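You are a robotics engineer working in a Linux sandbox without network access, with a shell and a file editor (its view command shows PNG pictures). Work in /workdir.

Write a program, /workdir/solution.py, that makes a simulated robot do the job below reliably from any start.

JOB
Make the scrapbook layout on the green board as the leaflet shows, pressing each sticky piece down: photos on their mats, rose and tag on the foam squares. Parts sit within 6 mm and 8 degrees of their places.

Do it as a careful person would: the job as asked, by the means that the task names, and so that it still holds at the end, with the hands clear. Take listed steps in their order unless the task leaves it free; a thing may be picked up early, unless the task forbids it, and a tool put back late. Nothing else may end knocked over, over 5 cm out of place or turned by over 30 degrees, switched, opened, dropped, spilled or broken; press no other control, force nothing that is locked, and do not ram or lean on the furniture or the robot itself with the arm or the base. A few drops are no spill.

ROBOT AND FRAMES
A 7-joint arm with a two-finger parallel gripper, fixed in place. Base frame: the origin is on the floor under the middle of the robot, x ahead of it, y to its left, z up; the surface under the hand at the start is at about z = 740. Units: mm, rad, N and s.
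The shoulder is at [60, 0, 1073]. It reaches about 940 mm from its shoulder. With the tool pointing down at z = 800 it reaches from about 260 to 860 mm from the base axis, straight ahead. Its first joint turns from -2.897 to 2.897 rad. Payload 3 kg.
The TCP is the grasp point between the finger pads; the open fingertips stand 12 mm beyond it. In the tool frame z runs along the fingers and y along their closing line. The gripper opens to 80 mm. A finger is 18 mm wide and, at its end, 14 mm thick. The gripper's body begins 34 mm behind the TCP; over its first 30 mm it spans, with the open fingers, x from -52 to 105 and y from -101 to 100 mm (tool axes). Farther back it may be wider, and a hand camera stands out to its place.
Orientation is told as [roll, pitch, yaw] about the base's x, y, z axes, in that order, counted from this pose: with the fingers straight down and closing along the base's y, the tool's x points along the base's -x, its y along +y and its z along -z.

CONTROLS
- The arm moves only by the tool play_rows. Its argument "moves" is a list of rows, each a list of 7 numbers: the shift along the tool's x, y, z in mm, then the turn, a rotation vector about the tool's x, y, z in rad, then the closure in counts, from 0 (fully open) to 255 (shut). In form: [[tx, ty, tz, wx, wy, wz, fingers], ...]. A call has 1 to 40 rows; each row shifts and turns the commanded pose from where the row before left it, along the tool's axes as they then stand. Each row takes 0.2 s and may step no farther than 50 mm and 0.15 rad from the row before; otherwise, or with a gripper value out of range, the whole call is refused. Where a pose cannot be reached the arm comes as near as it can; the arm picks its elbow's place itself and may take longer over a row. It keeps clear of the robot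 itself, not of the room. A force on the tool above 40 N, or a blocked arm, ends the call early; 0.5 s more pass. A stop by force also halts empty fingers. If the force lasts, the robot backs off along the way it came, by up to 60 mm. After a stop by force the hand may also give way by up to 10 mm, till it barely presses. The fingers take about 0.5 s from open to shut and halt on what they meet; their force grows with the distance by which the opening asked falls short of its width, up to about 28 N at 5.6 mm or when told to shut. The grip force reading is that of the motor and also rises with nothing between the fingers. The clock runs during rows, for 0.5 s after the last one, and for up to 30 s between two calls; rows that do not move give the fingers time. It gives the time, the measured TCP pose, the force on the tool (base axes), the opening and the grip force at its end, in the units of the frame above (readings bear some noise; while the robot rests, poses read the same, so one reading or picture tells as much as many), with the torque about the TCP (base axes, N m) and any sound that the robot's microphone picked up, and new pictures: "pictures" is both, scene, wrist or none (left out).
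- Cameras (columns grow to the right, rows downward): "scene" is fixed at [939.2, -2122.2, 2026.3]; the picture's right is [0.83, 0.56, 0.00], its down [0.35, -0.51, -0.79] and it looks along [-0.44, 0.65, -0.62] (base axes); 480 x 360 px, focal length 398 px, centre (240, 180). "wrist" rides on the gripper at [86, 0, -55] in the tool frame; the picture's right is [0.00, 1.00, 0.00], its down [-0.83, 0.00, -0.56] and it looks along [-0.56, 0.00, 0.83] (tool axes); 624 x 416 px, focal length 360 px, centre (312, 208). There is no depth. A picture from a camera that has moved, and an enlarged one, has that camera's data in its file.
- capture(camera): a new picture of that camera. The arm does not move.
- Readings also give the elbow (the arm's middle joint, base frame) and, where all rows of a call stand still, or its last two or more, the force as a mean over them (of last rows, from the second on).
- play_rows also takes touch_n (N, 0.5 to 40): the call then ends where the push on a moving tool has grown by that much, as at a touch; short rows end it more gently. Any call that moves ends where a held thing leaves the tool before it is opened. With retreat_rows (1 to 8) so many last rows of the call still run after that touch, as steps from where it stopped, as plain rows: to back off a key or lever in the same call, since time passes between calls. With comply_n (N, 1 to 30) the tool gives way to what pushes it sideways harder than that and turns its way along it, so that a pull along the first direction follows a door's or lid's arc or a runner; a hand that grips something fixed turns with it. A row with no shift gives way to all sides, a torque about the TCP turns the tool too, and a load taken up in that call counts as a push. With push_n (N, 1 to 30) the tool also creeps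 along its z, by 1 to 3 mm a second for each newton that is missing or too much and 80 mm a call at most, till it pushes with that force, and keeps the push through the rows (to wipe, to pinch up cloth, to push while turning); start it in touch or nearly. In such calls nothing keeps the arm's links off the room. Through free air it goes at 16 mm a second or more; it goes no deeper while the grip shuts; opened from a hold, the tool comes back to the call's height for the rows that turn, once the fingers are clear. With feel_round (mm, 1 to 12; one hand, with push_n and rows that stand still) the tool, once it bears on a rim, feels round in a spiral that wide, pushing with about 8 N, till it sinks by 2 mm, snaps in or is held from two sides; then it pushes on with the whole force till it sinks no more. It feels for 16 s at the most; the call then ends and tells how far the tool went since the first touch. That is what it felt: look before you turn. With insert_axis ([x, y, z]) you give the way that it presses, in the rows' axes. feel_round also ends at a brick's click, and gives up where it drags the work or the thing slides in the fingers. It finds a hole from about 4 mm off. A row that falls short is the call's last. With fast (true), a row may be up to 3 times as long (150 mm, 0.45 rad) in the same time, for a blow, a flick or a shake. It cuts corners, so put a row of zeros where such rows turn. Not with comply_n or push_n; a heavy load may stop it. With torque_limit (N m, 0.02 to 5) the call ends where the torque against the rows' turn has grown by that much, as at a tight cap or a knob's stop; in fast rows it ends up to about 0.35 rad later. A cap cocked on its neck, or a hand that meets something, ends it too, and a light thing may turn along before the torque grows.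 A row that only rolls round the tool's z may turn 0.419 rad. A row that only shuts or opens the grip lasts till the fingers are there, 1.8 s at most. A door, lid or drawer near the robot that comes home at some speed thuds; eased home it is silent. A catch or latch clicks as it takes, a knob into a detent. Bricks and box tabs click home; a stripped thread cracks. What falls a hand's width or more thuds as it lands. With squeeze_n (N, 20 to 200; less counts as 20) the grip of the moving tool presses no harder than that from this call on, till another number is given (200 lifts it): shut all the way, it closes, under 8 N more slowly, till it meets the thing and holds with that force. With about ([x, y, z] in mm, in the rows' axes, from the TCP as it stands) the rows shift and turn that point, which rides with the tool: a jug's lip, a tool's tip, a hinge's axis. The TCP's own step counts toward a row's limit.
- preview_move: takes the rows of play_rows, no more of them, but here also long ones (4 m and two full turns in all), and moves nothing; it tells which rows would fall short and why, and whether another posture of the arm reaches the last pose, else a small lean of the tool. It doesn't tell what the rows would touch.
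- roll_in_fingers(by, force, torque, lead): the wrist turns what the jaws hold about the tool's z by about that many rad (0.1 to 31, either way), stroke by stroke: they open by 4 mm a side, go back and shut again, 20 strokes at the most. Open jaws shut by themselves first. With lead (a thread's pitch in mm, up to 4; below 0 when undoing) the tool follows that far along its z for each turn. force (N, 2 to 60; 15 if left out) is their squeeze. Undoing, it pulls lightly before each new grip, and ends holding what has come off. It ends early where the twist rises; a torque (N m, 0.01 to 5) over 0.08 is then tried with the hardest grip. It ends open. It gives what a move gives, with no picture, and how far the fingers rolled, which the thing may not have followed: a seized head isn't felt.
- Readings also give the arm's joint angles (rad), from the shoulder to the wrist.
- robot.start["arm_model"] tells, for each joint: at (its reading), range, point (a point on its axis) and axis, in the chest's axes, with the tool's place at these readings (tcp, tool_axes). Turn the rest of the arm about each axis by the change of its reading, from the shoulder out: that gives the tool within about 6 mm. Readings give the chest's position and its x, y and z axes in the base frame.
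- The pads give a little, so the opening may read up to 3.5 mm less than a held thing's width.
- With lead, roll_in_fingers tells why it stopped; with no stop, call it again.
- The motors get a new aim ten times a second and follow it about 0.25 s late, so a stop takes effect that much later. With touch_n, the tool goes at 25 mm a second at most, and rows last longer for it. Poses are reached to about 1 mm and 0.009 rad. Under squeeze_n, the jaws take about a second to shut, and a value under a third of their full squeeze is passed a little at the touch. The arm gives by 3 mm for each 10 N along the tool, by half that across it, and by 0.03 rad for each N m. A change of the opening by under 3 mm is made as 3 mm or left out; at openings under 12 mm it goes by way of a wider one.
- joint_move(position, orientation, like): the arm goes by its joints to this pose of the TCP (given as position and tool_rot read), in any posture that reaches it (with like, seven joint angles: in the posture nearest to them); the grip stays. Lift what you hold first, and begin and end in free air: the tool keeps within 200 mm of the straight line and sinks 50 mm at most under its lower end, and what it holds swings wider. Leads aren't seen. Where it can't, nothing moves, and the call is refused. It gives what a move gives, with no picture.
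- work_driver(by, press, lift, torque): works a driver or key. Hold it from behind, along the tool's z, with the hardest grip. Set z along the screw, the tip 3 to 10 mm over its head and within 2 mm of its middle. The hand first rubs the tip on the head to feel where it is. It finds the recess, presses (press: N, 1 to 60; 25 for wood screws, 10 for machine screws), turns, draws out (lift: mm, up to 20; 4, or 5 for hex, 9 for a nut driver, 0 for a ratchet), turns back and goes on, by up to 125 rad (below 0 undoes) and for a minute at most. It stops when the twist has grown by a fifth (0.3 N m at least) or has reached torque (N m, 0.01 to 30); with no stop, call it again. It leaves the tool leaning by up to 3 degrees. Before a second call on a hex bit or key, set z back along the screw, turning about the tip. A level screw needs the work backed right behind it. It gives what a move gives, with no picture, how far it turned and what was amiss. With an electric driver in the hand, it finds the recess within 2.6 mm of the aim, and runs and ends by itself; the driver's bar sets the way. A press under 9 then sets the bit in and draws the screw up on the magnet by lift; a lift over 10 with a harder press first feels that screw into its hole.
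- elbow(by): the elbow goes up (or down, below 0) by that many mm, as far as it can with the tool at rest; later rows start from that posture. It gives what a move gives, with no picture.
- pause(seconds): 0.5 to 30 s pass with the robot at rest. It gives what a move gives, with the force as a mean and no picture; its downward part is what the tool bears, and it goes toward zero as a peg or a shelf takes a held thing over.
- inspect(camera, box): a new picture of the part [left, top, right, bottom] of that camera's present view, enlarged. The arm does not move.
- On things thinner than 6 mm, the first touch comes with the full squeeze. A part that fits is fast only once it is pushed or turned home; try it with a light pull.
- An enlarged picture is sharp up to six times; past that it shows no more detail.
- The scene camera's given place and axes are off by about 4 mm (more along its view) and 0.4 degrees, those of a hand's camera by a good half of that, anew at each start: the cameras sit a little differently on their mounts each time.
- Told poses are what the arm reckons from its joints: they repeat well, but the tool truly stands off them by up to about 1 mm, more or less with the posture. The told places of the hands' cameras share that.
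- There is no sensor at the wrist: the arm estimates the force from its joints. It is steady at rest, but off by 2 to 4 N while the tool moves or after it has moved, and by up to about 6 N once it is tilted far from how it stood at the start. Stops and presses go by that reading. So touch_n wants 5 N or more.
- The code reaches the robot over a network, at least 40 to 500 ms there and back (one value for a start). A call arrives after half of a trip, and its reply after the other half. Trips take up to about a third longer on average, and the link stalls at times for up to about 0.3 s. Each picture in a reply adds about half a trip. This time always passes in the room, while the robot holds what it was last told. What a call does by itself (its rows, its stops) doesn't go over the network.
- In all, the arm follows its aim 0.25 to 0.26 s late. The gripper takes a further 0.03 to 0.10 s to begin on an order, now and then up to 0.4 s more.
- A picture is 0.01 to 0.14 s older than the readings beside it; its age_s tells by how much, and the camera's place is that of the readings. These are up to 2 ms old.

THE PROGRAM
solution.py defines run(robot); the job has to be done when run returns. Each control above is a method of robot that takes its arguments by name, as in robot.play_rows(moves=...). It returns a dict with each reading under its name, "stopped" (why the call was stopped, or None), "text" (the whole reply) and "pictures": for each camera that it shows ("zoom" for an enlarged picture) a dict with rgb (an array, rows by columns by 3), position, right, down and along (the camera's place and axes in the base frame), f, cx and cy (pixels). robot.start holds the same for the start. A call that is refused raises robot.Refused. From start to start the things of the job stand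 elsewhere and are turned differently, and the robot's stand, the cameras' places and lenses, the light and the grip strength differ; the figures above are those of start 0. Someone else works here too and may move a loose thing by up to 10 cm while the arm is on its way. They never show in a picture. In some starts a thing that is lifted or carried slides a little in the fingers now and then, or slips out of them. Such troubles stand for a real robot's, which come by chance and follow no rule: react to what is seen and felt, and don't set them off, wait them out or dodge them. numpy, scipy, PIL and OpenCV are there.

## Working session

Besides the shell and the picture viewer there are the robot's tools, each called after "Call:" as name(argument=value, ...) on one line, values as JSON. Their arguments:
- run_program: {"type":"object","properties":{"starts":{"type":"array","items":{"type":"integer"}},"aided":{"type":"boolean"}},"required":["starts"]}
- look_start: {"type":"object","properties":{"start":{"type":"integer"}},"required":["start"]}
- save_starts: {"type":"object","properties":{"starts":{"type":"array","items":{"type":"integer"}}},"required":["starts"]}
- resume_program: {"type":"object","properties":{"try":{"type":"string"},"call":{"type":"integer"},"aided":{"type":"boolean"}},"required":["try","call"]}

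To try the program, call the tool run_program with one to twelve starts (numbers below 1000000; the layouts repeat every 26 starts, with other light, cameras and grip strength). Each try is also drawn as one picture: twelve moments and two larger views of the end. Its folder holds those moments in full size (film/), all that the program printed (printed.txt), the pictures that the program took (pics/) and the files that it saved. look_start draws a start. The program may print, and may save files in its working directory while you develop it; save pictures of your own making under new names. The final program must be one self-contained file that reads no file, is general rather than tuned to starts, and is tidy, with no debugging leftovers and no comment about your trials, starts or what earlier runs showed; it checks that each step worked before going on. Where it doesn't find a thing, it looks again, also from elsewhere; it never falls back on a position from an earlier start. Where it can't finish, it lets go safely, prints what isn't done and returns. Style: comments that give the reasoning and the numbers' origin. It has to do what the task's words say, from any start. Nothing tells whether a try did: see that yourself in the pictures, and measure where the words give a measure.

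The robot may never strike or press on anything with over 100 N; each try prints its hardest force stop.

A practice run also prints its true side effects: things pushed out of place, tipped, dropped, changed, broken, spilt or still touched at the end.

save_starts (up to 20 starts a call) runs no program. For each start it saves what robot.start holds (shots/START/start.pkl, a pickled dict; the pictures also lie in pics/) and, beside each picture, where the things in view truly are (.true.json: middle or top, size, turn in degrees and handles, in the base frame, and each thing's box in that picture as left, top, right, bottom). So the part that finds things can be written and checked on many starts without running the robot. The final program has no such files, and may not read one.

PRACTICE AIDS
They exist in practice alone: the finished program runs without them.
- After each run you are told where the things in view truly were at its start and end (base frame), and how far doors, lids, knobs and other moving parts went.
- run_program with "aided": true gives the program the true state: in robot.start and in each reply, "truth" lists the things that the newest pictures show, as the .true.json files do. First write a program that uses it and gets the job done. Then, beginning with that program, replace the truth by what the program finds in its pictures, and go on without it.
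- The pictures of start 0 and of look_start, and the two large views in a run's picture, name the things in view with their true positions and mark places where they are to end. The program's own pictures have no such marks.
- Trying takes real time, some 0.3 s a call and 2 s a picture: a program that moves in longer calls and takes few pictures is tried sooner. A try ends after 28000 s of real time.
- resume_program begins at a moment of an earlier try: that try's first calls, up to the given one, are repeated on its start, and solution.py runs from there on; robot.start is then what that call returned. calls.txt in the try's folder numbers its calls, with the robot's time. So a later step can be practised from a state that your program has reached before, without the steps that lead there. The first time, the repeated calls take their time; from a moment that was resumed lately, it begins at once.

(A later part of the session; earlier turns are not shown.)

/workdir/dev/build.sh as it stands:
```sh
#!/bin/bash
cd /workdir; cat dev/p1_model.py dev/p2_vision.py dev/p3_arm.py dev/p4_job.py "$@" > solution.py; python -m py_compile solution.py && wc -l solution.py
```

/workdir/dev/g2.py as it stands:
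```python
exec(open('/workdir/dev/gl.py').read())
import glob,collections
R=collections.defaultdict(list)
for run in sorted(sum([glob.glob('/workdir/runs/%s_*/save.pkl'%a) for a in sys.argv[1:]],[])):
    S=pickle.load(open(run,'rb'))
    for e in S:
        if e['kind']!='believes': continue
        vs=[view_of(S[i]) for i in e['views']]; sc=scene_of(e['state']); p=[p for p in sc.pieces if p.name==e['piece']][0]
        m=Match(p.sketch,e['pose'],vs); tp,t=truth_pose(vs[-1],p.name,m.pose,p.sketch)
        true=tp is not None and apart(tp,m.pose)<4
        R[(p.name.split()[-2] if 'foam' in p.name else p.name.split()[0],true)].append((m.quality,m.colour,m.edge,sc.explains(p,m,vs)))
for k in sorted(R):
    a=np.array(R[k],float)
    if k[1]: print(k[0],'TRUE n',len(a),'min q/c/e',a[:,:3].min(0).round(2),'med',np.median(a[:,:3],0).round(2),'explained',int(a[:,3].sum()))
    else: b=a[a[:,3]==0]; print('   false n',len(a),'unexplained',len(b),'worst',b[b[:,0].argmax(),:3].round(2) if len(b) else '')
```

```bash
cd /workdir && sed -n 1,380p dev/p4_job.py
```

```text
# ------------------------------------------------------------------------------------------------
# What lies where, and how the fingers get at it
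# ------------------------------------------------------------------------------------------------

LEAST_BITE = 1.4  # the rounded fingertips ride over a piece if they reach less far down its edge


class Piece:
    def __init__(self, name, sketch, place, support):
        self.name, self.sketch, self.place, self.support = name, sketch, np.array(place), support
        self.pose = None  # where it was last seen, or last held
        self.astray = False  # whether it may have fallen or been pushed since
        self.stuck = None  # its pose on the page, once pressed down
        self.brushed = False  # whether the fingers may have loosened it since
        self.failed = []  # grips that came to nothing
        self.deeper = 0.0  # what they have taught about the height for a tight grip

    def body(self):
        """Its corners, a little grown, for blanking it out of a picture."""
        rim = self.sketch.rim + self.sketch.rim_normals
        return carry(self.pose, np.vstack([lift(rim), lift(rim, -self.sketch.thick)]))


def top_of(sketch, pose, points):
    """The height of a thing's top over these points (zero beside it), and its colour there."""
    own = (points[:, :2] - pose[:2, 3]) @ inv(pose[:2, :2]).T
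    layer = sketch.layer_at(own)
    return np.where(layer >= 0, pose[2, 3] + own @ pose[2, :2], 0), sketch.palette[layer]


def tip_prints(narrow, wide):
    """Points under the fingertips (18 x 14, plus 1.5 for error) between two openings."""
    ys = np.linspace(narrow / 2, wide / 2 + 15.5, 10)
    return np.stack(np.meshgrid(np.linspace(-10.5, 10.5, 8), np.r_[ys, -ys]), -1).reshape(-1, 2)


class Scene:
    def __init__(self):
        self.page = self.board = None
        self.rails = []
        by_name = {}
        for name, sketch, place, on in LAYOUT:
            by_name[name] = Piece(name, sketch, place, by_name.get(on))
        self.pieces = list(by_name.values())

    def set_page(self, pose):
        self.page = pose
        for piece in self.pieces:
            if piece.stuck is not None:
                piece.pose = pose @ piece.stuck

    def add_rails(self, piece):
        """The rails under a waiting piece, as one block: they take up about 0.62 of its size."""
        block = Sketch(RAILS_HIGH, [('kraft', box(*(0.62 * piece.sketch.size + 3)))])
        self.rails.append((block, raised(piece.pose, -piece.sketch.thick)))

    def others(self, piece):
        return [other for other in self.pieces if other is not piece and other.pose is not None]

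    def cover(self, piece):
        """The piece that has been stuck on top of this one, or None."""
        return next((p for p in self.pieces if p.support is piece and p.stuck is not None), None)

    def things(self, without):
        return [(BOARD, self.board), (PAGE, self.page), *self.rails,
                *[(other.sketch, other.pose) for other in self.others(without)]]

    def height(self, points, without):
        """The top of whatever lies under these points, one piece aside."""
        tops = [top_of(*thing, points)[0] for thing in self.things(without)]
        return np.max(tops, 0).clip(self.board[2, 3] - BOARD.thick)

    def explains(self, piece, match, views):
        """Whether the colours at a match are more like what is known to be there than like the piece."""
        points = carry(match.pose, lift(piece.sketch.spots))
        tops, colours = map(np.array, zip(*[top_of(*thing, points) for thing in self.things(piece)]))
        known = colours[tops.argmax(0), np.arange(len(points))]
        alike = np.hstack([likeness(view.sample(points[None]), known) for view in views])
        return np.nansum(alike) / (np.isfinite(alike).sum() + 1) > match.colour + 0.12

    def summit(self, without):
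        """The highest point of anything on the board."""
        return max([self.board[2, 3] + RAILS_HIGH] + [
            carry(p.pose, lift(p.sketch.outline))[:, 2].max() for p in self.others(without)])

    def rests(self, piece, pose):
        """The poses in which a piece could rest at this spot: on the lowest plane that clears all
        under it. Near a tipping point it may have gone either way, so its weight is shifted about."""
        sketch = piece.sketch
        flat = pose_at(*pose[:2, 3], 0, yaw_of(pose))
        under = np.vstack([sketch.rim - 1.5 * sketch.rim_normals, sketch.spots])
        floor = self.height(carry(flat, lift(under)), piece)
        planes = {tuple(linprog([x, y, 1], -lift(under, 1), -floor, bounds=(None, None)).x.round(3))
                  for x, y in ((0, 0), (5, 0), (-5, 0), (0, 5), (0, -5))}
        return [flat @ motions([0, 0, z + sketch.thick, np.arctan(b), -np.arctan(a), 0])[0]
                for a, b, z in sorted(planes)]

    def goal(self, piece):
        """Its place; on a mat or a foam square, halfway to where that one really sits."""
        below = piece.support
        if below is None:
            return self.page @ pose_at(*piece.place, piece.sketch.thick)
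        return self.page @ pose_at(*(piece.place + below.stuck[:2, 3]) / 2,
                                   below.sketch.thick + piece.sketch.thick)

    def miss(self, piece):
        """How far a piece is from its place, in mm and degrees."""
        error = inv(self.goal(piece)) @ piece.pose
        return norm(error[:3, 3]), abs(np.degrees(wrap(yaw_of(error), 2 * np.pi / piece.sketch.turns)))

    def overhang(self, tool):
        """How far the gripper's body would stand out of the room that is sure to be free: the
        leaflet leans away just behind the board, and other things stand beyond its ends."""
        corners = [(x, y, -34) for x in (-52, 105) for y in (-101, 101)]
        u, v, _ = carry(inv(self.board) @ tool, corners).T
        return max(0, v.max() - 195, np.abs(u).max() - 480)

    def plan_release(self, piece, held, width, arm, heading):
        """The cost and the tool pose for letting go over the place, or None. Fingers that rub the
        page would drag it along, so they stay 1.2 mm clear and the piece falls the last bit."""
        options = []
        for k in range(piece.sketch.turns):
            tool = self.goal(piece) @ pose_at(yaw=2 * np.pi * k / piece.sketch.turns) @ inv(held)
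            tips = carry(tool, lift(tip_prints(width, width + 6), TIP))
            fall = max(0.8, (self.height(tips, piece) + 1.2 - tips[:, 2]).max())
            if arm.reaches(tool):
                cost = 0.3 * fall + 0.2 * abs(arm.heading(tool) - heading) + self.overhang(tool)
                options.append((cost, raised(tool, fall)))
        return min(options, key=lambda option: option[0], default=None)

    def grasps(self, piece, arm, plane, quarter, slide):
        """The grips by one pair of edges, `slide` mm from the middle, the hand square to `plane`."""
        rim = carry(piece.pose, lift(piece.sketch.rim))
        # Fingertips 2 mm below a thin piece hold it well; on foam they stay above its rails.
        depth = min(piece.sketch.thick + 2, 4.5)
        frame = plane @ pose_at(yaw=(quarter + 1) * np.pi / 2) @ pose_at(slide)
        own = carry(inv(frame), rim)
        if min(-own[:, 0].min(), own[:, 0].max()) < 8:
            return
        band = own[np.abs(own[:, 0]) <= 9]
        low, high = band[:, 1].min(), band[:, 1].max()
        edge = min(band[np.abs(band[:, 1] - side) < 1.5, 2].mean() for side in (low, high))
        width = high - low
        # At the rim of the arm's reach the hand leans in, about the jaws' closing line.
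        leaning = (frame @ hand_at(0, (low + high) / 2, edge - depth, 0, pitch) @ pose_at(z=-TIP)
                   for pitch in (0, -0.1, 0.1, -0.2, 0.2, -0.3, 0.3))
        tool = next((pose for pose in leaning if arm.reaches(pose)), None)
        if tool is None or width > 77:
            return
        release = self.plan_release(piece, inv(tool) @ piece.pose, width, arm, arm.heading(tool))
        if release is None:
            return
        for room in {min(wanted, (80 - width) / 2) for wanted in (6, 3.5)}:
            # The prints reach 2 mm in under the edges: what lies there would be gripped too.
            tips = carry(tool, lift(tip_prints(width - 4, width + 2 * room), TIP))
            spare = (tips[:, 2] - self.height(tips, piece)).min()
            back = max(0, 0.3 - spare)
            near = [other for other in self.others(piece)
                    if (tips[:, 2] + back - top_of(other.sketch, other.pose, tips)[0]).min() < 1.2]
            cost = (release[0] - 2 * min(depth - back, 3) + 10 * (depth - back < LEAST_BITE)
                    + 0.08 * abs(slide) + 0.05 * width - 0.3 * room + 1.5 * len(near)
                    + 3 * tilt_of(tool) + 0.2 * self.overhang(tool)
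                    + 0.4 * abs(wrap(yaw_of(frame) - yaw_of(self.board) - 0.75 * np.pi))
                    + 0.7 * piece.failed.count((quarter, slide)))
            yield SimpleNamespace(cost=cost, key=(quarter, slide), tool=raised(tool, back), near=near,
                                  bite=depth - back, width=width, opening=width + 2 * room,
                                  tight=spare < 1.0)

    def plan_grasp(self, piece, arm):
        """The best grip: deep, central, with room for the fingers, within reach, and good for laying
        the piece down as well. The hand stands upright, or square to a piece that lies aslant."""
        planes = [pose_at(*piece.pose[:3, 3], yaw_of(piece.pose))]
        planes += [piece.pose] if 0.01 < tilt_of(piece.pose) < 0.35 else []
        options = [grasp for way in itertools.product(planes, range(4), (0, -6, 6, -12, 12, -20, 20))
                   for grasp in self.grasps(piece, arm, *way)]
        if not options:
            raise Trouble('no grip within reach')
        return min(options, key=lambda grasp: grasp.cost)

    def plan_push(self, piece, arm):
        """A piece that lies hard by others leaves no room for a finger. Gives the tool's start and
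        the shift of the shortest push with shut fingertips that brings it clear, or None."""
        sketch = piece.sketch
        under = carry(piece.pose, lift(sketch.rim - sketch.rim_normals, -sketch.thick))
        for distance, quarter, aside in itertools.product((12, 25, 40, 60), range(4), (0, -12, 12)):
            frame = pose_at(*piece.pose[:2, 3], 0, yaw_of(piece.pose) + quarter * np.pi / 2)
            frame, shift = frame @ pose_at(0, aside), distance * frame[:3, 0]
            own = carry(inv(frame), under)
            band = own[np.abs(own[:, 1]) < 14]
            rear, _, foot = band[band[:, 0].argmin()]
            track = np.stack(np.meshgrid(np.arange(-24, distance, 2), np.arange(-15, 16, 2)), -1)
            tips = max(foot, self.height(carry(frame, lift(track.reshape(-1, 2) + (rear, 0))),
                                         piece).max()) + 0.5
            way = np.vstack([under + part * shift for part in np.linspace(0.2, 1, 9)])
            if tips > foot + sketch.thick - 1 or (self.height(way, piece) > way[:, 2] + 0.7).any():
                continue
            pushed = copy.copy(piece)
            pushed.pose = self.rests(piece, pose_at(*shift) @ piece.pose)[0]
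            after = copy.copy(self)
            after.pieces = self.others(piece)
            on_board = top_of(BOARD, self.board, pushed.pose[None, :3, 3])[0][0] > 0
            starts = [frame @ hand_at(rear - 14, 0, tips + TIP, turn) for turn in (0, np.pi)]
            start = min(starts, key=lambda pose: (not arm.reaches(pose), self.overhang(pose)))
            if on_board and arm.reaches(start) and after.plan_grasp(pushed, arm).bite >= LEAST_BITE:
                return start, shift
        return None


# ------------------------------------------------------------------------------------------------
# The job
# ------------------------------------------------------------------------------------------------

CLOSE, WIDE, HIGH = 72, 125, 290  # heights of the TCP over the page for looking
TRIES = 16  # rounds of looking and handling that one piece may take


class Job:
    def __init__(self, robot):
        self.robot, self.arm, self.scene = robot, Arm(robot), Scene()
        self.tint, self.mount_error = np.zeros(3), np.zeros(3)
        self.page_z = 747.5  # the table at about 740, the board and the page; soon measured
        self.in_hand = None
        self.faults = {}  # by piece: why it is not done

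    # --- Looking ---------------------------------------------------------------------------------

    def picture(self):
        """Pictures lag by up to 0.14 s, so they are taken after the arm has come to rest."""
        return self.view_of(self.robot.capture(camera='wrist'))

    def view_of(self, reply):
        return View({**self.arm.reply, **reply}, self.tint, self.mount_error)

    def look(self, point, heading, height):
        """A picture of a point of the board. The camera looks 34 degrees forward from 86 mm behind
        the fingers; from high up the hand is pitched, to look down more steeply."""
        pitch, back = (0.3, 70) if height >= HIGH else (0.0, 0.5 * (height - CLOSE))
        tool = hand_at(*point[:2], self.page_z + height, heading, pitch)
        tool[:2, 3] -= back * np.array([np.cos(heading), np.sin(heading)])
        for _ in range(30):
            if not self.arm.reaches(tool):
                tool[:2, 3] += 0.01 * (self.arm.shoulder[:2] - tool[:2, 3])
        self.rise(min(height, CLOSE) - 30)
        self.arm.move(tool)
        return self.picture()

    def rise(self, height):
        """Straight up, if the hand is lower than this over the page."""
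        lack = self.page_z + height - self.arm.pose[2, 3]
        if lack > 0:
            self.arm.move(raised(self.arm.pose, lack), step=20, rest=0)

    def look_twice(self, pose, height):
        """Two pictures at right angles, which tell height and tilt too. The turning hand stays
        80 mm in from the board's far edge, away from the leaflet."""
        board = self.scene.board
        u, v, _ = (inv(board) @ pose)[:3, 3]
        headings = sorted((yaw_of(board) + np.pi / 2, yaw_of(board) + np.pi),
                          key=lambda h: abs(wrap(h - self.arm.heading(self.arm.pose))))
        return [self.look(carry(board, (u, min(v, 80), 0)), h, height) for h in headings]

    def survey(self):
        """The whole board in three pictures from above."""
        board = self.scene.board
        side = 1 if (inv(board) @ self.arm.pose)[0, 3] < 0 else -1
        return [self.look(carry(board, (side * u, 0, 0)), yaw_of(board) + np.pi / 2, HIGH)
                for u in (-240, 0, 240)]

    def green_middle(self, view):
        """The middle of the board's green in a picture, or None. That green sets the colour balance."""
        plan, points = plan_view([view], pose_at(*view.eye[:2], self.page_z), (600, 600), 6)
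        green = (plan[..., 1] < -0.27) & (plan[..., 2] < -0.1) & (plan[..., 2] > -0.55)
        if green.sum() < 200:
            return None
        self.tint = self.tint + np.median(plan[green], 0) - shade(COLOURS['board'])
        return np.median(points[green], 0)

    def find_page(self):
        """Look from high up where green shows, then all round the robot, till the page is seen."""
        arm = self.arm
        turns = arm.bearing(arm.pose) + np.array([0, 0.6, -0.6, 1.2, -1.2])
        round_about = [arm.shoulder + 520 * np.array([np.cos(a), np.sin(a), 0]) for a in turns]
        self.rise(HIGH)
        for spot in round_about:
            for follow_green in (True, False):
                green = self.green_middle(self.picture())
                point = green if follow_green and green is not None else spot
                view = self.look(point, arm.bearing(pose_at(*point)), HIGH + 30)
                rough = search(PAGE, [view], pose_at(*point[:2], self.page_z), (420, 420), keep=3)
                match = max((fit(PAGE, pose, [view], 6, 0.05, rise=5, rounds=18) for pose in rough),
                            key=lambda m: m.quality)
                if match.quality > 0.52 and match.seen > 0.5:
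                    self.scene.set_page(match.pose)
                    return
        raise Trouble('the page is nowhere to be seen')

    def track_page(self, view):
        """Follow the page, which lies loose and creeps a little; tells whether it was seen."""
        bare = [view.without([piece.body() for piece in self.scene.others(None)])]
        for shift in (1.5, 7):
            match = fit(PAGE, self.scene.page, bare, shift, shift / 250)
            if match.edge > 0.55:
                self.scene.set_page(match.pose)
                return True
        return False

    def refind_page(self):
        """The page is not where it was: find it anew, and look closely to be exact. If it has gone
        far, someone has moved it, maybe with the board and all the waiting pieces."""
        scene, before = self.scene, self.scene.page
        self.find_page()
        scene.set_page(raised(scene.page, self.page_z - scene.page[2, 3]))
        self.track_page(self.look(scene.page[:3, 3], yaw_of(scene.page) + np.pi / 2, WIDE))
        if apart(before, scene.page) > 20:
            scene.board, scene.rails = raised(scene.page, -PAGE.thick), []
            for piece in scene.pieces:
                if piece.stuck is None and not piece.astray:
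                    piece.pose = None
            self.take_stock()

    def calibrate(self):
        """Touch the bare page for its height. Then see it from two sides: what the two pictures
        disagree by, with each other and with the touch, is the error of the camera's mount."""
        arm, scene = self.arm, self.scene
        scene.board = scene.page
        over = hand_at(*scene.page[:3, 3], yaw_of(scene.page) + np.pi / 2)
        arm.aim_jaws(0)
        arm.move(raised(over, TIP + 30))
        touch = arm.feel(raised(over, TIP - 30))
        if touch is None:
            raise Trouble('the page was not felt')
        self.page_z = touch[2, 3] - TIP
        self.rise(40)
        arm.aim_jaws(80)
        views = self.look_twice(scene.page, WIDE)
        page = raised(scene.page, self.page_z - scene.page[2, 3])
        found = [max((fit(PAGE, page, [view], 5, 0.015, rise=4, rounds=24) for _ in range(3)),
                     key=lambda m: m.quality) for view in views]
        if min(match.edge for match in found) < 0.5:
            raise Trouble('the page is not clear from close by')
        # seen + tool axes @ error = (x, y, page_z), for both pictures
        terms = np.vstack([np.c_[-view.tool[:3, :3], np.eye(3, 2)] for view in views])
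        seen = np.concatenate([match.pose[:3, 3] - (0, 0, self.page_z) for match in found])
        *error, x, y = np.linalg.lstsq(terms, seen, rcond=None)[0]
        self.mount_error = self.mount_error + error
        yaws = [yaw_of(match.pose) for match in found]
        scene.set_page(pose_at(x, y, self.page_z, yaws[0] + wrap(yaws[1] - yaws[0]) / 2))
        scene.board = raised(scene.page, -PAGE.thick)  # the page lies in the middle of the board

    def take_stock(self):
        """Find the waiting pieces. The best matches choose first, and no two share a spot."""
        scene, views = self.scene, self.survey()
        matches = []
        for sketch in {id(piece.sketch): piece.sketch for piece in scene.pieces}.values():
            level = raised(scene.board, RAILS_HIGH + sketch.thick)
            for pose in search(sketch, views, level, BOARD.size / 2, keep=8):
                matches.append((sketch, fit(sketch, pose, views, 2, 0.08, rounds=8)))
        for sketch, match in sorted(matches, key=lambda m: -m[1].quality):
            piece = next((p for p in scene.pieces if p.sketch is sketch and p.pose is None), None)
            middle = match.pose[None, :3, 3]
            free = scene.height(middle, None)[0] < self.page_z - 1
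            if piece and free and match.quality > 0.5:
                piece.pose = match.pose
                scene.add_rails(piece)
        # The foam squares are alike; each goes to the place on its own side.
        left, right = (piece for piece in scene.pieces if piece.sketch is FOAM)
        if left.pose is not None and (inv(scene.page) @ left.pose)[0, 3] > 0:
            left.pose, right.pose = right.pose, left.pose

    def believes(self, piece, match, views):
        """Whether a match seen from close by is this piece, and no look-alike."""
        if match.seen < 0.5 or match.edge < 0.5 or match.colour < 0.35 or match.quality < 0.55:
            return False
        if self.scene.explains(piece, match, views):
            return False
        for other in self.scene.pieces:
            if other.sketch is piece.sketch:
                if other is not piece and other.pose is not None and apart(other.pose, match.pose) < 12:
```

```bash
cd /workdir && sed -n 380,720p dev/p4_job.py; cat dev/log.py
```

```text
                if other is not piece and other.pose is not None and apart(other.pose, match.pose) < 12:
                    return False
            elif other.sketch.thick == piece.sketch.thick == LETTER_P.thick:
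                if fit(other.sketch, match.pose, views, 1.5, 0.02, rounds=6).quality > match.quality:
                    return False
        return True

    def settle(self, piece, pose, views, free=False):
        """The best match near a pose among the ways the piece could rest there. With `free` it may
        also lie otherwise, on something unknown, if the pictures clearly say so."""
        for shift in (3.0, 1.2):
            best = max((fit(piece.sketch, rest, views, shift, shift / 30, rounds=8)
                        for rest in self.scene.rests(piece, pose)), key=lambda m: m.quality)
            pose = best.pose
        if free:
            other = fit(piece.sketch, pose, views, 2, 0.05, rise=2.5, tilt=0.12, rounds=20)
            lowest = carry(other.pose, lift(piece.sketch.outline, -piece.sketch.thick))[:, 2].min()
            if other.quality > best.quality + 0.05 and lowest > self.scene.board[2, 3] - 1:
                return other
        return best

    def sightings(self, piece, views, middle, reach):
        """The three likeliest spots for a piece in these pictures, lying low or on rails."""
        rough = [pose for z in (0, RAILS_HIGH - PAGE.thick) for pose in
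                 search(piece.sketch, views, raised(middle, z + piece.sketch.thick), reach, 10)]
        spots = []
        for match in sorted((self.settle(piece, p, views) for p in rough), key=lambda m: -m.quality):
            if (match.quality > 0.35 and all(apart(match.pose, pose) > 10 for pose in spots)
                    and not self.scene.explains(piece, match, views)):
                spots.append(match.pose)
        return spots[:3]

    def guesses(self, piece):
        """Where it last was, then round there, then all over the board and the table round it."""
        board = self.scene.board
        if piece.pose is not None:
            yield piece.pose
            middle = pose_at(*piece.pose[:2, 3], self.page_z, yaw_of(board))
            yield from self.sightings(piece, self.look_twice(middle, WIDE), middle, (110, 110))
        for _ in range(2):
            yield from self.sightings(piece, self.survey(), board, BOARD.size / 2 + 80)

    def hunt(self, piece):
        """Find a piece that may lie anyhow; each guess is checked from close by."""
        for guess in self.guesses(piece):
            close = self.look_twice(guess, CLOSE)
            self.track_page(close[-1])
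            match = self.settle(piece, guess, close, free=True)
            if self.believes(piece, match, close):
                piece.pose, piece.astray = match.pose, False
                return close[-1]
        raise Trouble('not found')

    def locate(self, piece):
        """Look at the piece from close by, each time before it is touched; gives the picture."""
        if piece.pose is not None and not piece.astray:
            laid = self.scene.miss(piece)[0] < 20
            tool = self.arm.pose if laid else self.scene.plan_grasp(piece, self.arm).tool
            view = self.look(piece.pose[:3, 3], self.arm.heading(tool), CLOSE)
            match = fit(piece.sketch, piece.pose, [view], 3, 0.07)
            if self.believes(piece, match, [view]) and apart(match.pose, piece.pose) < 6:
                piece.pose = match.pose
                return view
        return self.hunt(piece)

    # --- Handling --------------------------------------------------------------------------------

    def holds(self):
        """Empty jaws shut; on foam, which squashes most, they stop at about 0.7 of its width."""
        return self.arm.gap > 0.5 * self.in_hand.width

    def carry_to(self, piece, tool, **options):
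        """Move the held piece, and keep track of it so that it can be found if it slips out."""
        arrived = self.arm.attempt(tool, **options)
        piece.pose = self.arm.pose @ self.in_hand.held
        if not (arrived and self.holds()):
            raise Trouble(self.arm.reply['stopped'] or 'it slipped out')

    def carrying_height(self, piece, tool):
        """The pose lifted to where piece and fingers pass 8 mm over everything. That is low, so a
        piece that slips out does not fall far."""
        underside = carry(tool @ self.in_hand.held, lift(piece.sketch.outline, -piece.sketch.thick))
        tips = carry(tool, lift(tip_prints(0, self.in_hand.width), TIP))
        return raised(tool, self.scene.summit(piece) + 8 - np.r_[underside, tips][:, 2].min())

    def push(self, piece, start, shift):
        """Slide a piece with the shut fingertips, which start 4 mm short of it."""
        arm = self.arm
        self.rise(CLOSE - TIP)
        arm.set_jaws(0)
        arm.move(raised(start, 25))
        arm.move(raised(start, 0.7), step=4, touch_n=8)
        if not arm.ease(start, 0.25):
            raise Trouble('the fingers did not get down behind it')
        piece.pose, piece.astray = pose_at(*shift) @ piece.pose, True
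        arm.move(pose_at(*shift * (1 + 4 / norm(shift))) @ start, step=3, touch_n=8)
        self.let_go()

    def pick(self, piece, grasp):
        """Take a piece by its edges and lift it. One that lies flat offers only 2 mm of edge: the
        fingertips ride over it if they are a little high, and take what is under it as well if
        they touch that. So after a failure the next grip is made higher or deeper."""
        arm, scene = self.arm, self.scene
        piece.failed.append(grasp.key)
        tool = raised(grasp.tool, -piece.deeper * grasp.tight)
        if abs(arm.heading(tool) - arm.heading(arm.pose)) > 0.3:
            arm.move(raised(tool, CLOSE - TIP), rest=0)
        arm.aim_jaws(grasp.opening)
        above = max(scene.summit(None) + 6 - (tool[2, 3] - TIP), 8) + 50 * tilt_of(tool)
        arm.move(tool @ pose_at(z=-above), step=25)
        arm.move(raised(tool, 0.7 * grasp.tight), step=4, touch_n=8)
        for other in grasp.near:
            other.brushed = other.stuck is not None

        def failure(deeper, what):
            piece.deeper = np.clip(piece.deeper + deeper * grasp.tight, -0.8, 0.8)
            return Trouble(what)

        if not arm.ease(tool, 0.15 if grasp.tight else 0.5):
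            raise failure(-0.3, 'the fingers did not get down beside it')
        arm.set_jaws(0)
        tool = arm.pose
        self.in_hand = SimpleNamespace(piece=piece, held=inv(tool) @ piece.pose, width=grasp.width)
        if arm.gap > grasp.width + 2:
            raise failure(-0.4, 'the fingers closed on something wider')
        try:
            self.carry_to(piece, self.carrying_height(piece, tool), step=8)
        except Trouble:
            raise failure(0.25, 'the fingers did not keep hold of it') from None
        if grasp.near and self.came_along(piece, grasp.near, tool):
            self.carry_to(piece, raised(tool, 1), step=5)
            raise failure(-0.3, 'the piece under it came along')
        piece.failed.remove(grasp.key)

    def came_along(self, piece, others, gripped_at):
        """Whether one of these others was lifted too. 20 mm up, the camera sees in underneath."""
        self.carry_to(piece, raised(gripped_at, 20), step=8)
        views = [self.picture().without([piece.body()])]
        moved = self.arm.pose @ inv(gripped_at)
        for other in others:
            stayed, lifted = (fit(other.sketch, pose, views, 1.5, 0.03, rounds=8)
                              for pose in (other.pose, moved @ other.pose))
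            if lifted.quality > max(0.45, stayed.quality):
                return True
        return False

    def check_grip(self, piece, view):
        """See how the piece really sits in the fingers: it turns as they close, and may slide.
        Foam is squashed out of shape there, so it is judged only once it lies."""
        match = fit(piece.sketch, piece.pose, [view], 3, 0.08)
        if match.edge > 0.45 and piece.sketch is not FOAM:
            piece.pose = match.pose
            self.in_hand.held = inv(view.tool) @ match.pose

    def release_pose(self, piece):
        arm, grip = self.arm, self.in_hand
        plan = self.scene.plan_release(piece, grip.held, grip.width, arm, arm.heading(arm.pose))
        if plan is None:
            raise Trouble('its place is out of reach with this grip')
        return plan[1]

    def place(self, piece):
        """Carry the piece over its place. One picture shows both it and the page's print, so the
        camera's remaining error cancels."""
        self.carry_to(piece, self.carrying_height(piece, self.release_pose(piece)), step=25)
        view = self.picture()
        self.check_grip(piece, view)
        if not self.track_page(view):
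            piece.astray = True
            self.let_go()
            self.refind_page()
            return
        tool = self.release_pose(piece)
        self.carry_to(piece, raised(tool, 6), step=8)
        self.carry_to(piece, tool, step=3)
        self.arm.set_jaws(self.in_hand.width + 6)
        piece.pose, self.in_hand = self.scene.rests(piece, piece.pose)[0], None

    def press(self, piece):
        """Press the middle with shut fingertips. The arm gives 2.5 N/mm, so aiming 5 mm under the
        top makes about 12 N. The force and the height under load show that the piece is there."""
        arm = self.arm
        top = hand_at(*piece.pose[:3, 3], arm.heading(arm.pose))
        # As it gives, the arm also swings outward by 0.15 of that way, which would shove the page.
        slant = carry(pose_at(yaw=arm.bearing(top)), (0.15, 0, 1))

        def over(height):
            return pose_at(*height * slant) @ raised(top, TIP)

        arm.set_jaws(0)
        arm.move(over(6), step=25)
        idle = arm.reply['contact_force'][2]
        arm.move(over(-5), step=2.5, rest=4)
        force, high = arm.reply['contact_force'][2] - idle, arm.pose[2, 3] - over(0)[2, 3]
        arm.move(over(12), step=5, rest=0)
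        # The force reading is off by up to 5 N; the height is true to 0.6 mm.
        if force < 4 or not -1.5 < high < 1.1:
            raise Trouble(f'the press read {force:.0f} N at {high:+.1f} mm from its top')
        piece.stuck, piece.brushed = inv(self.scene.page) @ piece.pose, False
        if piece.support:
            piece.support.brushed = False

    def let_go(self):
        """Set down what the fingers still hold, right where they are, and lift the hand clear."""
        arm, grip = self.arm, self.in_hand
        self.in_hand = None
        if grip and arm.gap > 10:
            piece = grip.piece
            piece.pose = arm.pose @ grip.held
            points = np.r_[carry(piece.pose, lift(piece.sketch.rim, -piece.sketch.thick)),
                           carry(arm.pose, lift(tip_prints(0, grip.width + 6), TIP))]
            fall = (points[:, 2] - self.scene.height(points, piece)).min() - 1.5
            if fall > 0:
                arm.attempt(raised(arm.pose, -fall), step=4, touch_n=6)
            arm.set_jaws(max(arm.gap, grip.width) + 6)
        lack = self.page_z + CLOSE - arm.pose[2, 3]
        if lack > 0:
            arm.attempt(raised(arm.pose, lack), step=10)
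        arm.set_jaws(80)

    def advance(self, piece, slack):
        """Look at a piece and do what it needs next. It sticks only once it is pressed, so up to
        then it can be taken up again."""
        scene = self.scene
        view = self.locate(piece)
        off, askew = scene.miss(piece)
        if off < 20 and not self.track_page(view):
            piece.astray = True
            self.refind_page()
            self.locate(piece)
        # Well within the 6 mm and 8 degrees asked, as the pictures may be 1.5 mm and 2 degrees off.
        off, askew = scene.miss(piece)
        if max(off / 3.3, askew / 4.5) < slack:
            self.press(piece)
            return
        grasp = scene.plan_grasp(piece, self.arm)
        push = grasp.bite < LEAST_BITE and scene.plan_push(piece, self.arm)
        if push:
            self.push(piece, *push)
        else:
            self.pick(piece, grasp)
            self.place(piece)

    def lay(self, piece):
        """Work on a piece till it is pressed down; less strictly once it has proved awkward."""
        trouble, piece.stuck = 'it would not stay on its place', None
        for done in range(TRIES):
            try:
                self.advance(piece, 1 if done < 4 else 1.35)
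            except Trouble as error:
                trouble, piece.astray = str(error), True
                self.let_go()
            if piece.stuck is not None:
                return
            if trouble == 'not found':
                break
        self.faults[piece.name] = trouble

    def mend(self):
        """Check and press again what the fingers may have loosened, through what is stuck on it."""
        for piece in self.scene.pieces:
            if piece.brushed:
                piece.brushed = False
                self.lay(self.scene.cover(piece) or piece)

    def restore_page(self):
        """Pressing and gripping make the page creep. It is slid back with two fingertips set wide
        apart on its bare stripes. That also holds it square."""
        arm, scene = self.arm, self.scene
        for _ in range(2):
            self.track_page(self.look(scene.page[:3, 3], yaw_of(scene.page) + np.pi / 2, WIDE))
            home = raised(scene.board, PAGE.thick)
            drift = apart(home, scene.page) + 130 * abs(yaw_of(inv(home) @ scene.page))
            start, end = (page @ hand_at(0, 90, TIP, np.pi / 2) for page in (scene.page, home))
            if not (3 < drift < 45 and arm.reaches(start)):
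                return
            arm.set_jaws(60)
            arm.move(raised(start, 12), step=25)
            arm.move(raised(start, -2), step=3)
            arm.move(pose_at(z=arm.pose[2, 3] - end[2, 3]) @ end, step=1, rest=2)
            arm.move(raised(arm.pose, 20), step=5)
            arm.set_jaws(80)
            scene.set_page(home)

    def amiss(self):
        """A look over the whole page; gives the pressed pieces that are not seen on their places.
        The foam squares are hidden by then, and the mats show only as borders."""
        scene = self.scene
        self.arm.aim_jaws(80)
        views = self.look_twice(scene.page @ pose_at(35, -25), WIDE + 25)
        self.track_page(views[-1])
        pressed, wrong = [piece for piece in scene.pieces if piece.stuck is not None], []
        for piece in pressed:
            if piece.sketch is not FOAM:
                above = [p.body() for p in pressed if p.pose[2, 3] > piece.pose[2, 3] + 1.5]
                match = fit(piece.sketch, piece.pose, [v.without(above) for v in views], 3, 0.06)
                piece.pose = match.pose
                off, askew = scene.miss(piece)
                if match.edge < 0.4 or off > 5.5 or askew > 7.5:
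                    wrong.append(piece)
        return wrong

    def work(self):
        for last_try in (False, False, True):
            try:
                self.find_page()
                self.calibrate()
                break
            except Trouble:
                if last_try:
                    raise
        self.take_stock()
        for piece in self.scene.pieces:
            if piece.support and piece.support.stuck is None:
                self.faults[piece.name] = f'the {piece.support.name} is not down'
            else:
                self.lay(piece)
                self.mend()
        self.restore_page()
        wrong = self.amiss()
        if wrong:
            for piece in wrong:
                piece.brushed = True
            self.mend()
            for piece in self.amiss():
                self.faults[piece.name] = 'not seen on its place in the last look'


def run(robot):
    job = Job(robot)
    try:
        job.work()
    except (Trouble, robot.Refused) as error:
        print(f'Stopped early: {error}')
    job.let_go()
    undone = [f'{piece.name} ({job.faults.get(piece.name, "not laid")})' for piece in job.scene.pieces
              if piece.stuck is None or piece.name in job.faults]
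    print('Not done: ' + ', '.join(undone) if undone else 'All pieces are pressed down on their places.')


# ---- development wrapper: logs against the truth, never decides by it ----
import pickle, time, traceback
TN={'red mat':'red photo mat','grey mat':'grey photo mat','letter P':'letter p tile','letter A':'letter a tile','letter R':'letter r tile','letter K':'letter k tile','left foam square':'large foam square','right foam square':'large foam square','tag':'journaling tag','rose':'chipboard rose'}
DROP=0.6
_Job=Job; LOG=open('log.txt','w'); SAVE=[]
def log(*a): print(*a,file=LOG); LOG.flush()
def fm(a): return '['+' '.join('%.1f'%v for v in a)+']'
class Job(_Job):
    truth=[]; rng=np.random.default_rng()
    def view_of(s,reply):
        v=_Job.view_of(s,reply); s.truth=reply.get('truth',[])
        r={k:x for k,x in {**s.arm.reply,**reply}.items() if k in('position','tool_rot','finger_gap','truth','time_s')}
        pic=dict(reply['pictures']['wrist']); pic['png']=cv2.imencode('.png',pic.pop('rgb'))[1]; r['pic']=pic
        v.n=len(SAVE); SAVE.append(dict(kind='view',reply=r,tint=s.tint,mount=s.mount_error)); return v
    def state(s):
        sc=s.scene; return dict(page=sc.page,board=sc.board,rails=[(k.size,p) for k,p in sc.rails],pieces=[(p.pose,p.stuck) for p in sc.pieces])
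    def vs(s,name,pose,sk):
        c=[t for t in s.truth if t['name']==TN.get(name,name) and 'yaw' in t]
        if not c: return 'no truth'
        mid=carry(pose,(0,0,-sk.thick/2)); t=min(c,key=lambda t:norm(mid-t['centre']))
        return 'err %s yaw %.1f tilt %.0f/%s'%(fm(s.scene.board[:3,:3].T@(mid-t['centre'])),np.degrees(wrap(yaw_of(pose)-np.radians(t['yaw']),2*np.pi/sk.turns)),np.degrees(tilt_of(pose)),t['tilt'])
    def at(s,pose): return fm([*(inv(s.scene.board)@pose)[:3,3],np.degrees(yaw_of(inv(s.scene.board)@pose))])
    def find_page(s):
        _Job.find_page(s); log('page',fm(s.scene.page[:3,3]),np.degrees(yaw_of(s.scene.page)).round(1),'tint',s.tint.round(2),'t',s.arm.reply['time_s'])
    def calibrate(s):
        _Job.calibrate(s); log('cal z %.1f'%s.page_z,fm(s.mount_error),s.vs('facing page',s.scene.page,PAGE))
    def take_stock(s):
        _Job.take_stock(s); log('stock',[(p.name,None if p.pose is None else s.at(p.pose)) for p in s.scene.pieces])
    def believes(s,piece,m,views):
        b=_Job.believes(s,piece,m,views); log('  see',piece.name,b,'q %.2f c %.2f e %.2f s %.2f'%(m.quality,m.colour,m.edge,m.seen),s.at(m.pose),s.vs(piece.name,m.pose,piece.sketch),'v',[v.n for v in views])
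        SAVE.append(dict(kind='believes',piece=piece.name,pose=m.pose,views=[v.n for v in views],state=s.state())); return b
    def hunt(s,piece):
        log('  HUNT',piece.name); SAVE.append(dict(kind='hunt',piece=piece.name,state=s.state())); return _Job.hunt(s,piece)
    def track_page(s,view):
        b=_Job.track_page(s,view); m=Match(PAGE,s.scene.page,[view.without([p.body() for p in s.scene.others(None)])]); log('    page',b,'e %.2f s %.2f'%(m.edge,m.seen),s.at(s.scene.page),s.vs('facing page',s.scene.page,PAGE)); return b
    def check_grip(s,piece,view):
        p0=piece.pose; _Job.check_grip(s,piece,view); m=Match(piece.sketch,piece.pose,[view]); e=inv(p0)@piece.pose
        log('    grip e %.2f gap %.1f'%(m.edge,s.arm.gap),'slid',fm([*e[:3,3],np.degrees(yaw_of(e)),np.degrees(tilt_of(e))]),s.vs(piece.name,piece.pose,piece.sketch),'v',view.n)
        SAVE.append(dict(kind='grip',piece=piece.name,pose=p0,views=[view.n],state=s.state()))
    def push(s,piece,start,shift):
        log('  PUSH',s.at(start),fm(s.scene.board[:3,:3].T@shift))
        try: _Job.push(s,piece,start,shift)
        except Trouble as e: log('  TROUBLE pick push',e); raise
    def pick(s,piece,g):
        log('  pick',g.key,'bite %.1f+%.1f w %.1f open %.1f tight %s lean %.2f'%(g.bite,piece.deeper,g.width,g.opening,g.tight,tilt_of(g.tool)),[o.name for o in g.near],'t',s.arm.reply['time_s'])
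        try: _Job.pick(s,piece,g)
        except Trouble as e: log('  TROUBLE pick',e,'gap',s.arm.gap,'dz %.1f'%(s.arm.pose[2,3]-g.tool[2,3])); raise
    def place(s,piece):
        try:
            if getattr(piece,'drops',0)<1 and s.rng.random()<DROP:
                piece.drops=1; a=s.arm.pose; b=s.carrying_height(piece,s.release_pose(piece)); t=s.rng.uniform(0.05,1.0) if s.rng.random()<0.55 else 1-s.rng.uniform(4,35)/apart(a,b)
                g=(b if t>0.5 else a).copy(); g[:3,3]=a[:3,3]+t*(b[:3,3]-a[:3,3]); g=g@motions([0,0,0,0,s.rng.normal()*0.1,s.rng.normal()*0.2])[0]; g=raised(g,4)
                if not s.arm.reaches(g): g=a
                s.carry_to(piece,g,step=25); s.arm.set_jaws(s.in_hand.width+8); log('  FORCED DROP at',s.at(piece.pose))
                s.arm.move(raised(s.arm.pose,15)); s.arm.set_jaws(0); piece.pose=pose_at(*s.rng.normal(size=2)*20)@piece.pose; raise Trouble('forced')
            _Job.place(s,piece)
        except Trouble as e: log('  TROUBLE place',e,'gap',s.arm.gap,s.at(piece.pose)); raise
    def press(s,piece):
        log('  press miss',fm(s.scene.miss(piece)),'t',s.arm.reply['time_s']); mv=s.arm.move
        def move(goal,**k):
            mv(goal,**k)
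            if k.get('rest')==4: log('    F',fm(s.scene.board[:3,:3].T@s.arm.reply['contact_force']),'d',fm(s.scene.board[:3,:3].T@(s.arm.pose-goal)[:3,3]-[0,0,5]))
        s.arm.move=move
        try: _Job.press(s,piece)
        except Trouble as e: log('  TROUBLE press',e); raise
        finally: del s.arm.move
    def amiss(s):
        f=_Job.amiss(s); T={}; log('END amiss',[p.name for p in f]) if f else 0
        for t in s.truth: T.setdefault(t['name'],[]).append(t)
        if 'facing page' in T:
            pg=T['facing page'][0]; P=pose_at(*pg['centre'],np.radians(pg['yaw'])); out=[]
            for p in s.scene.pieces:
                c=[t for t in T.get(TN.get(p.name,p.name),[]) if 'yaw' in t]
                if not c: out.append(p.name[:6]+' unseen'); continue
                e=min(((carry(inv(P),t['centre'])[:2]-p.place,t) for t in c),key=lambda x:norm(x[0]))
                out.append('%s %.1f/%.0f'%(p.name.replace('letter ','')[:6],norm(e[0]),np.degrees(wrap(np.radians(e[1]['yaw']-pg['yaw']),2*np.pi/p.sketch.turns))))
            log('END',', '.join(out))
        log('PAGE',s.at(s.scene.page),'t',s.arm.reply['time_s']); return f
    def came_along(s,piece,others,at):
        b=_Job.came_along(s,piece,others,at); n=len(SAVE)-1
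        log('    ALONG',b,[(o.name,s.vs(o.name,o.pose,o.sketch)) for o in others],'v',n); SAVE.append(dict(kind='along',piece=piece.name,others=[o.name for o in others],moved=s.arm.pose@inv(at),views=[n],state=s.state())); return b
    def restore_page(s):
        log('PAGE before',s.at(s.scene.page)); _Job.restore_page(s)
    def lay(s,piece):
        log(piece.name); _Job.lay(s,piece)
_run=run
def run(robot):
    t0=time.process_time()
    try: _run(robot)
    except Exception: traceback.print_exc(); raise
    finally:
        log('cpu',time.process_time()-t0); pickle.dump(SAVE,open('save.pkl','wb'))
```

```bash
cd /workdir && python - <<'E'
import re
p='dev/p4_job.py'; s=open(p).read()
s=s.replace('''        """Whether the colours at a match are more like what is known to be there than like the piece."""
        points''','''        """Whether the colours at a match are more like what is known to be there than like the
        piece. That tells nothing of blank foam, which has the paper's own colour."""
        if piece.sketch.is_blank:
            return False
        points''')
s=s.replace("if match.seen < 0.5 or match.edge < 0.5 or match.colour < 0.35 or match.quality < 0.55:","if match.seen < 0.5 or match.edge < 0.47 or match.colour < 0.35 or match.quality < 0.5:")
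s=s.replace('''        trouble, piece.stuck = 'it would not stay on its place', None
        for done''','''        trouble, piece.stuck = 'it would not stay on its place', None
        self.faults.pop(piece.name, None)
        for done''')
open(p,'w').write(s)
E
dev/build.sh; python dev/g2.py 012 013 023 2>&1 | tail -30
```

```text
1265 solution.py
   false n 5 unexplained 1 worst [0.31 0.4  0.24]
azalea TRUE n 18 min q/c/e [0.61 0.45 0.75] med [0.65 0.48 0.89] explained 0
   false n 1 unexplained 1 worst [0.2  0.46 0.39]
foam TRUE n 43 min q/c/e [0.56 0.72 0.57] med [0.69 0.87 0.77] explained 0
grey TRUE n 17 min q/c/e [0.76 0.83 0.65] med [0.86 0.9  0.8 ] explained 0
   false n 3 unexplained 0 worst 
lake TRUE n 32 min q/c/e [0.78 0.66 0.88] med [0.81 0.71 0.93] explained 0
   false n 1 unexplained 0 worst 
leaf TRUE n 19 min q/c/e [0.73 0.69 0.7 ] med [0.78 0.76 0.75] explained 0
   false n 4 unexplained 2 worst [0.38 0.57 0.25]
letter TRUE n 76 min q/c/e [0.77 0.72 0.77] med [0.84 0.84 0.83] explained 0
red TRUE n 17 min q/c/e [0.86 0.88 0.8 ] med [0.89 0.93 0.85] explained 0
rose TRUE n 19 min q/c/e [0.76 0.8  0.72] med [0.81 0.82 0.79] explained 0
   false n 1 unexplained 0 worst 
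tag TRUE n 17 min q/c/e [0.74 0.63 0.84] med [0.86 0.85 0.87] explained 0
```

Call:
run_program(starts=[1003,1018])

```text
start 1003: the program ran to its end; ended at 405 s after 278 calls; force stops 0; side effects: none; picture: runs/024_start1003/film.png
truly, at the start (base frame, mm): grey photo mat middle [134.0, 742.0, 754.0], turned -45.0 degrees; azalea photo middle [209.0, 668.0, 754.0], turned -45.0 degrees; red photo mat middle [64.0, 665.0, 754.0], turned -45.0 degrees; large foam square middle [375.0, 212.0, 755.0], turned -45.0 degrees; journaling tag middle [470.0, 152.0, 754.0], turned -45.0 degrees; leaf sprig middle [460.0, 262.0, 754.0], turned -45.0 degrees; letter p tile middle [622.0, 290.0, 754.0], turned -45.0 degrees; letter a tile middle [527.0, 385.0, 754.0], turned -45.0 degrees; letter r tile middle [559.0, 226.0, 754.0], turned -45.0 degrees; letter k tile middle [575.0, 337.0, 754.0], turned -45.0 degrees
truly, at the end (base frame, mm): grey photo mat middle [274.0, 412.0, 748.0], turned -45.0 degrees; azalea photo middle [274.0, 412.0, 750.0], turned -45.0 degrees; red photo mat middle [311.0, 323.0, 748.0], turned -46.0 degrees; lake photo middle [311.0, 323.0, 750.0], turned -45.0 degrees; chipboard rose middle [256.0, 471.0, 753.0], turned -46.0 degrees; journaling tag middle [352.0, 363.0, 753.0], turned -45.0 degrees; leaf sprig middle [200.0, 430.0, 748.0], turned -46.0 degrees; letter p tile middle [331.0, 481.0, 749.0], turned -46.0 degrees; letter a tile middle [361.0, 450.0, 749.0], turned -44.0 degrees; letter r tile middle [390.0, 420.0, 749.0], turned -45.0 degrees; letter k tile middle [422.0, 388.0, 749.0], turned -45.0 degrees; facing page middle [303.0, 447.0, 747.0], turned -45.0 degrees; green project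 board middle [304.0, 446.0, 746.0], turned -45.0 degrees; scrapbook layout leaflet middle [453.0, 711.0, 873.0], turned -48.0 degrees
All pieces are pressed down on their places.

start 1018: the program ran to its end; ended at 474 s after 282 calls; force stops 0; side effects: none; picture: runs/024_start1018/film.png
truly, at the start (base frame, mm): grey photo mat middle [570.0, 530.0, 754.0], turned -90.0 degrees; azalea photo middle [570.0, 425.0, 754.0], turned -90.0 degrees; red photo mat middle [465.0, 525.0, 754.0], turned -90.0 degrees; lake photo middle [370.0, 525.0, 754.0], turned -90.0 degrees; large foam square middle [465.0, 415.0, 755.0], turned -90.0 degrees; chipboard rose middle [375.0, 420.0, 754.0], turned -90.0 degrees; letter a tile middle [595.0, 0.0, 754.0], turned -90.0 degrees; facing page middle [480.0, 200.0, 747.0], turned -90.0 degrees; green project board middle [480.0, 200.0, 746.0], turned -90.0 degrees; scrapbook layout leaflet middle [781.0, 214.0, 873.0], turned -91.0 degrees
truly, at the end (base frame, mm): grey photo mat middle [437.0, 195.0, 748.0], turned -90.0 degrees; azalea photo middle [437.0, 195.0, 750.0], turned -90.0 degrees; red photo mat middle [401.0, 105.0, 748.0], turned -90.0 degrees; lake photo middle [400.0, 105.0, 750.0], turned -90.0 degrees; chipboard rose middle [465.0, 248.0, 753.0], turned -89.0 degrees; journaling tag middle [455.0, 106.0, 753.0], turned -89.0 degrees; leaf sprig middle [395.0, 262.0, 748.0], turned -91.0 degrees; letter p tile middle [525.0, 204.0, 749.0], turned -90.0 degrees; letter a tile middle [524.0, 161.0, 749.0], turned -89.0 degrees; letter r tile middle [525.0, 118.0, 749.0], turned -91.0 degrees; letter k tile middle [525.0, 76.0, 749.0], turned -90.0 degrees; facing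 page middle [482.0, 200.0, 747.0], turned -90.0 degrees; green project board middle [480.0, 200.0, 746.0], turned -90.0 degrees; scrapbook layout leaflet middle [781.0, 214.0, 873.0], turned -91.0 degrees
All pieces are pressed down on their places.
```

```bash
cd /workdir && ls runs/024_start1003 runs/024_start1003/film | head -40; ls runs | tail -5; head -5 runs/024_start1003/calls.txt; cp solution.py dev/fallback_024.py
```

```text
runs/024_start1003:
calls.txt
film
film.png
pics
printed.txt
solution.py

runs/024_start1003/film:
00_0s.png
01_24s.png
02_53s.png
03_77s.png
04_101s.png
05_123s.png
06_154s.png
07_184s.png
08_227s.png
09_282s.png
10_331s.png
11_405s.png
023_start203
023_start214
023_start227
024_start1003
024_start1018
1 0.1 s capture
2 2.5 s play_rows
3 2.6 s capture
4 6.0 s play_rows
5 10.5 s play_rows
```

View /workdir/runs/024_start1003/film.png

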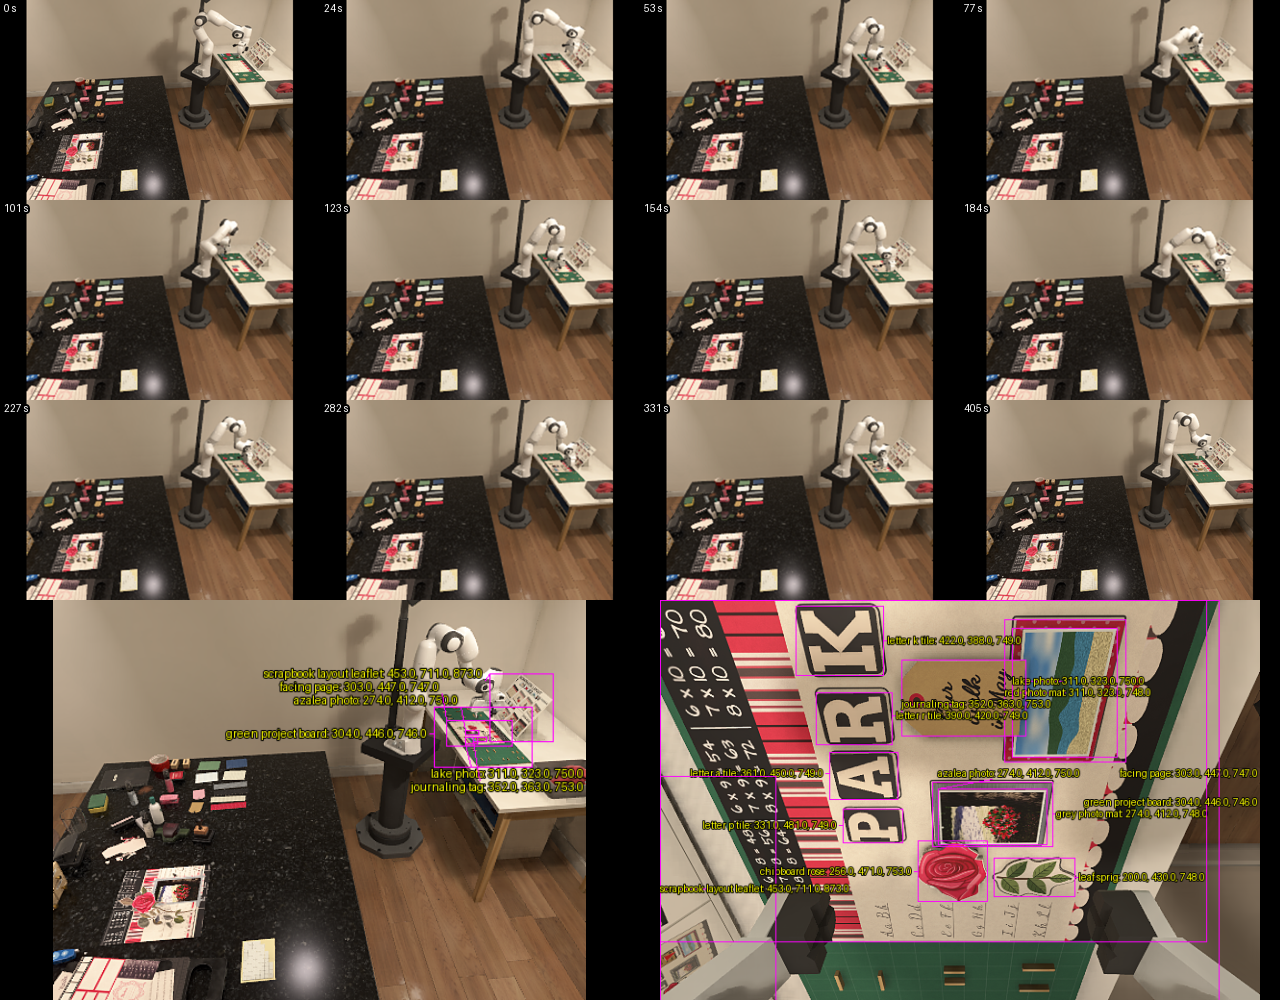

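```bash
cd /workdir && dev/build.sh dev/log.py
```

```text
1359 solution.py
```

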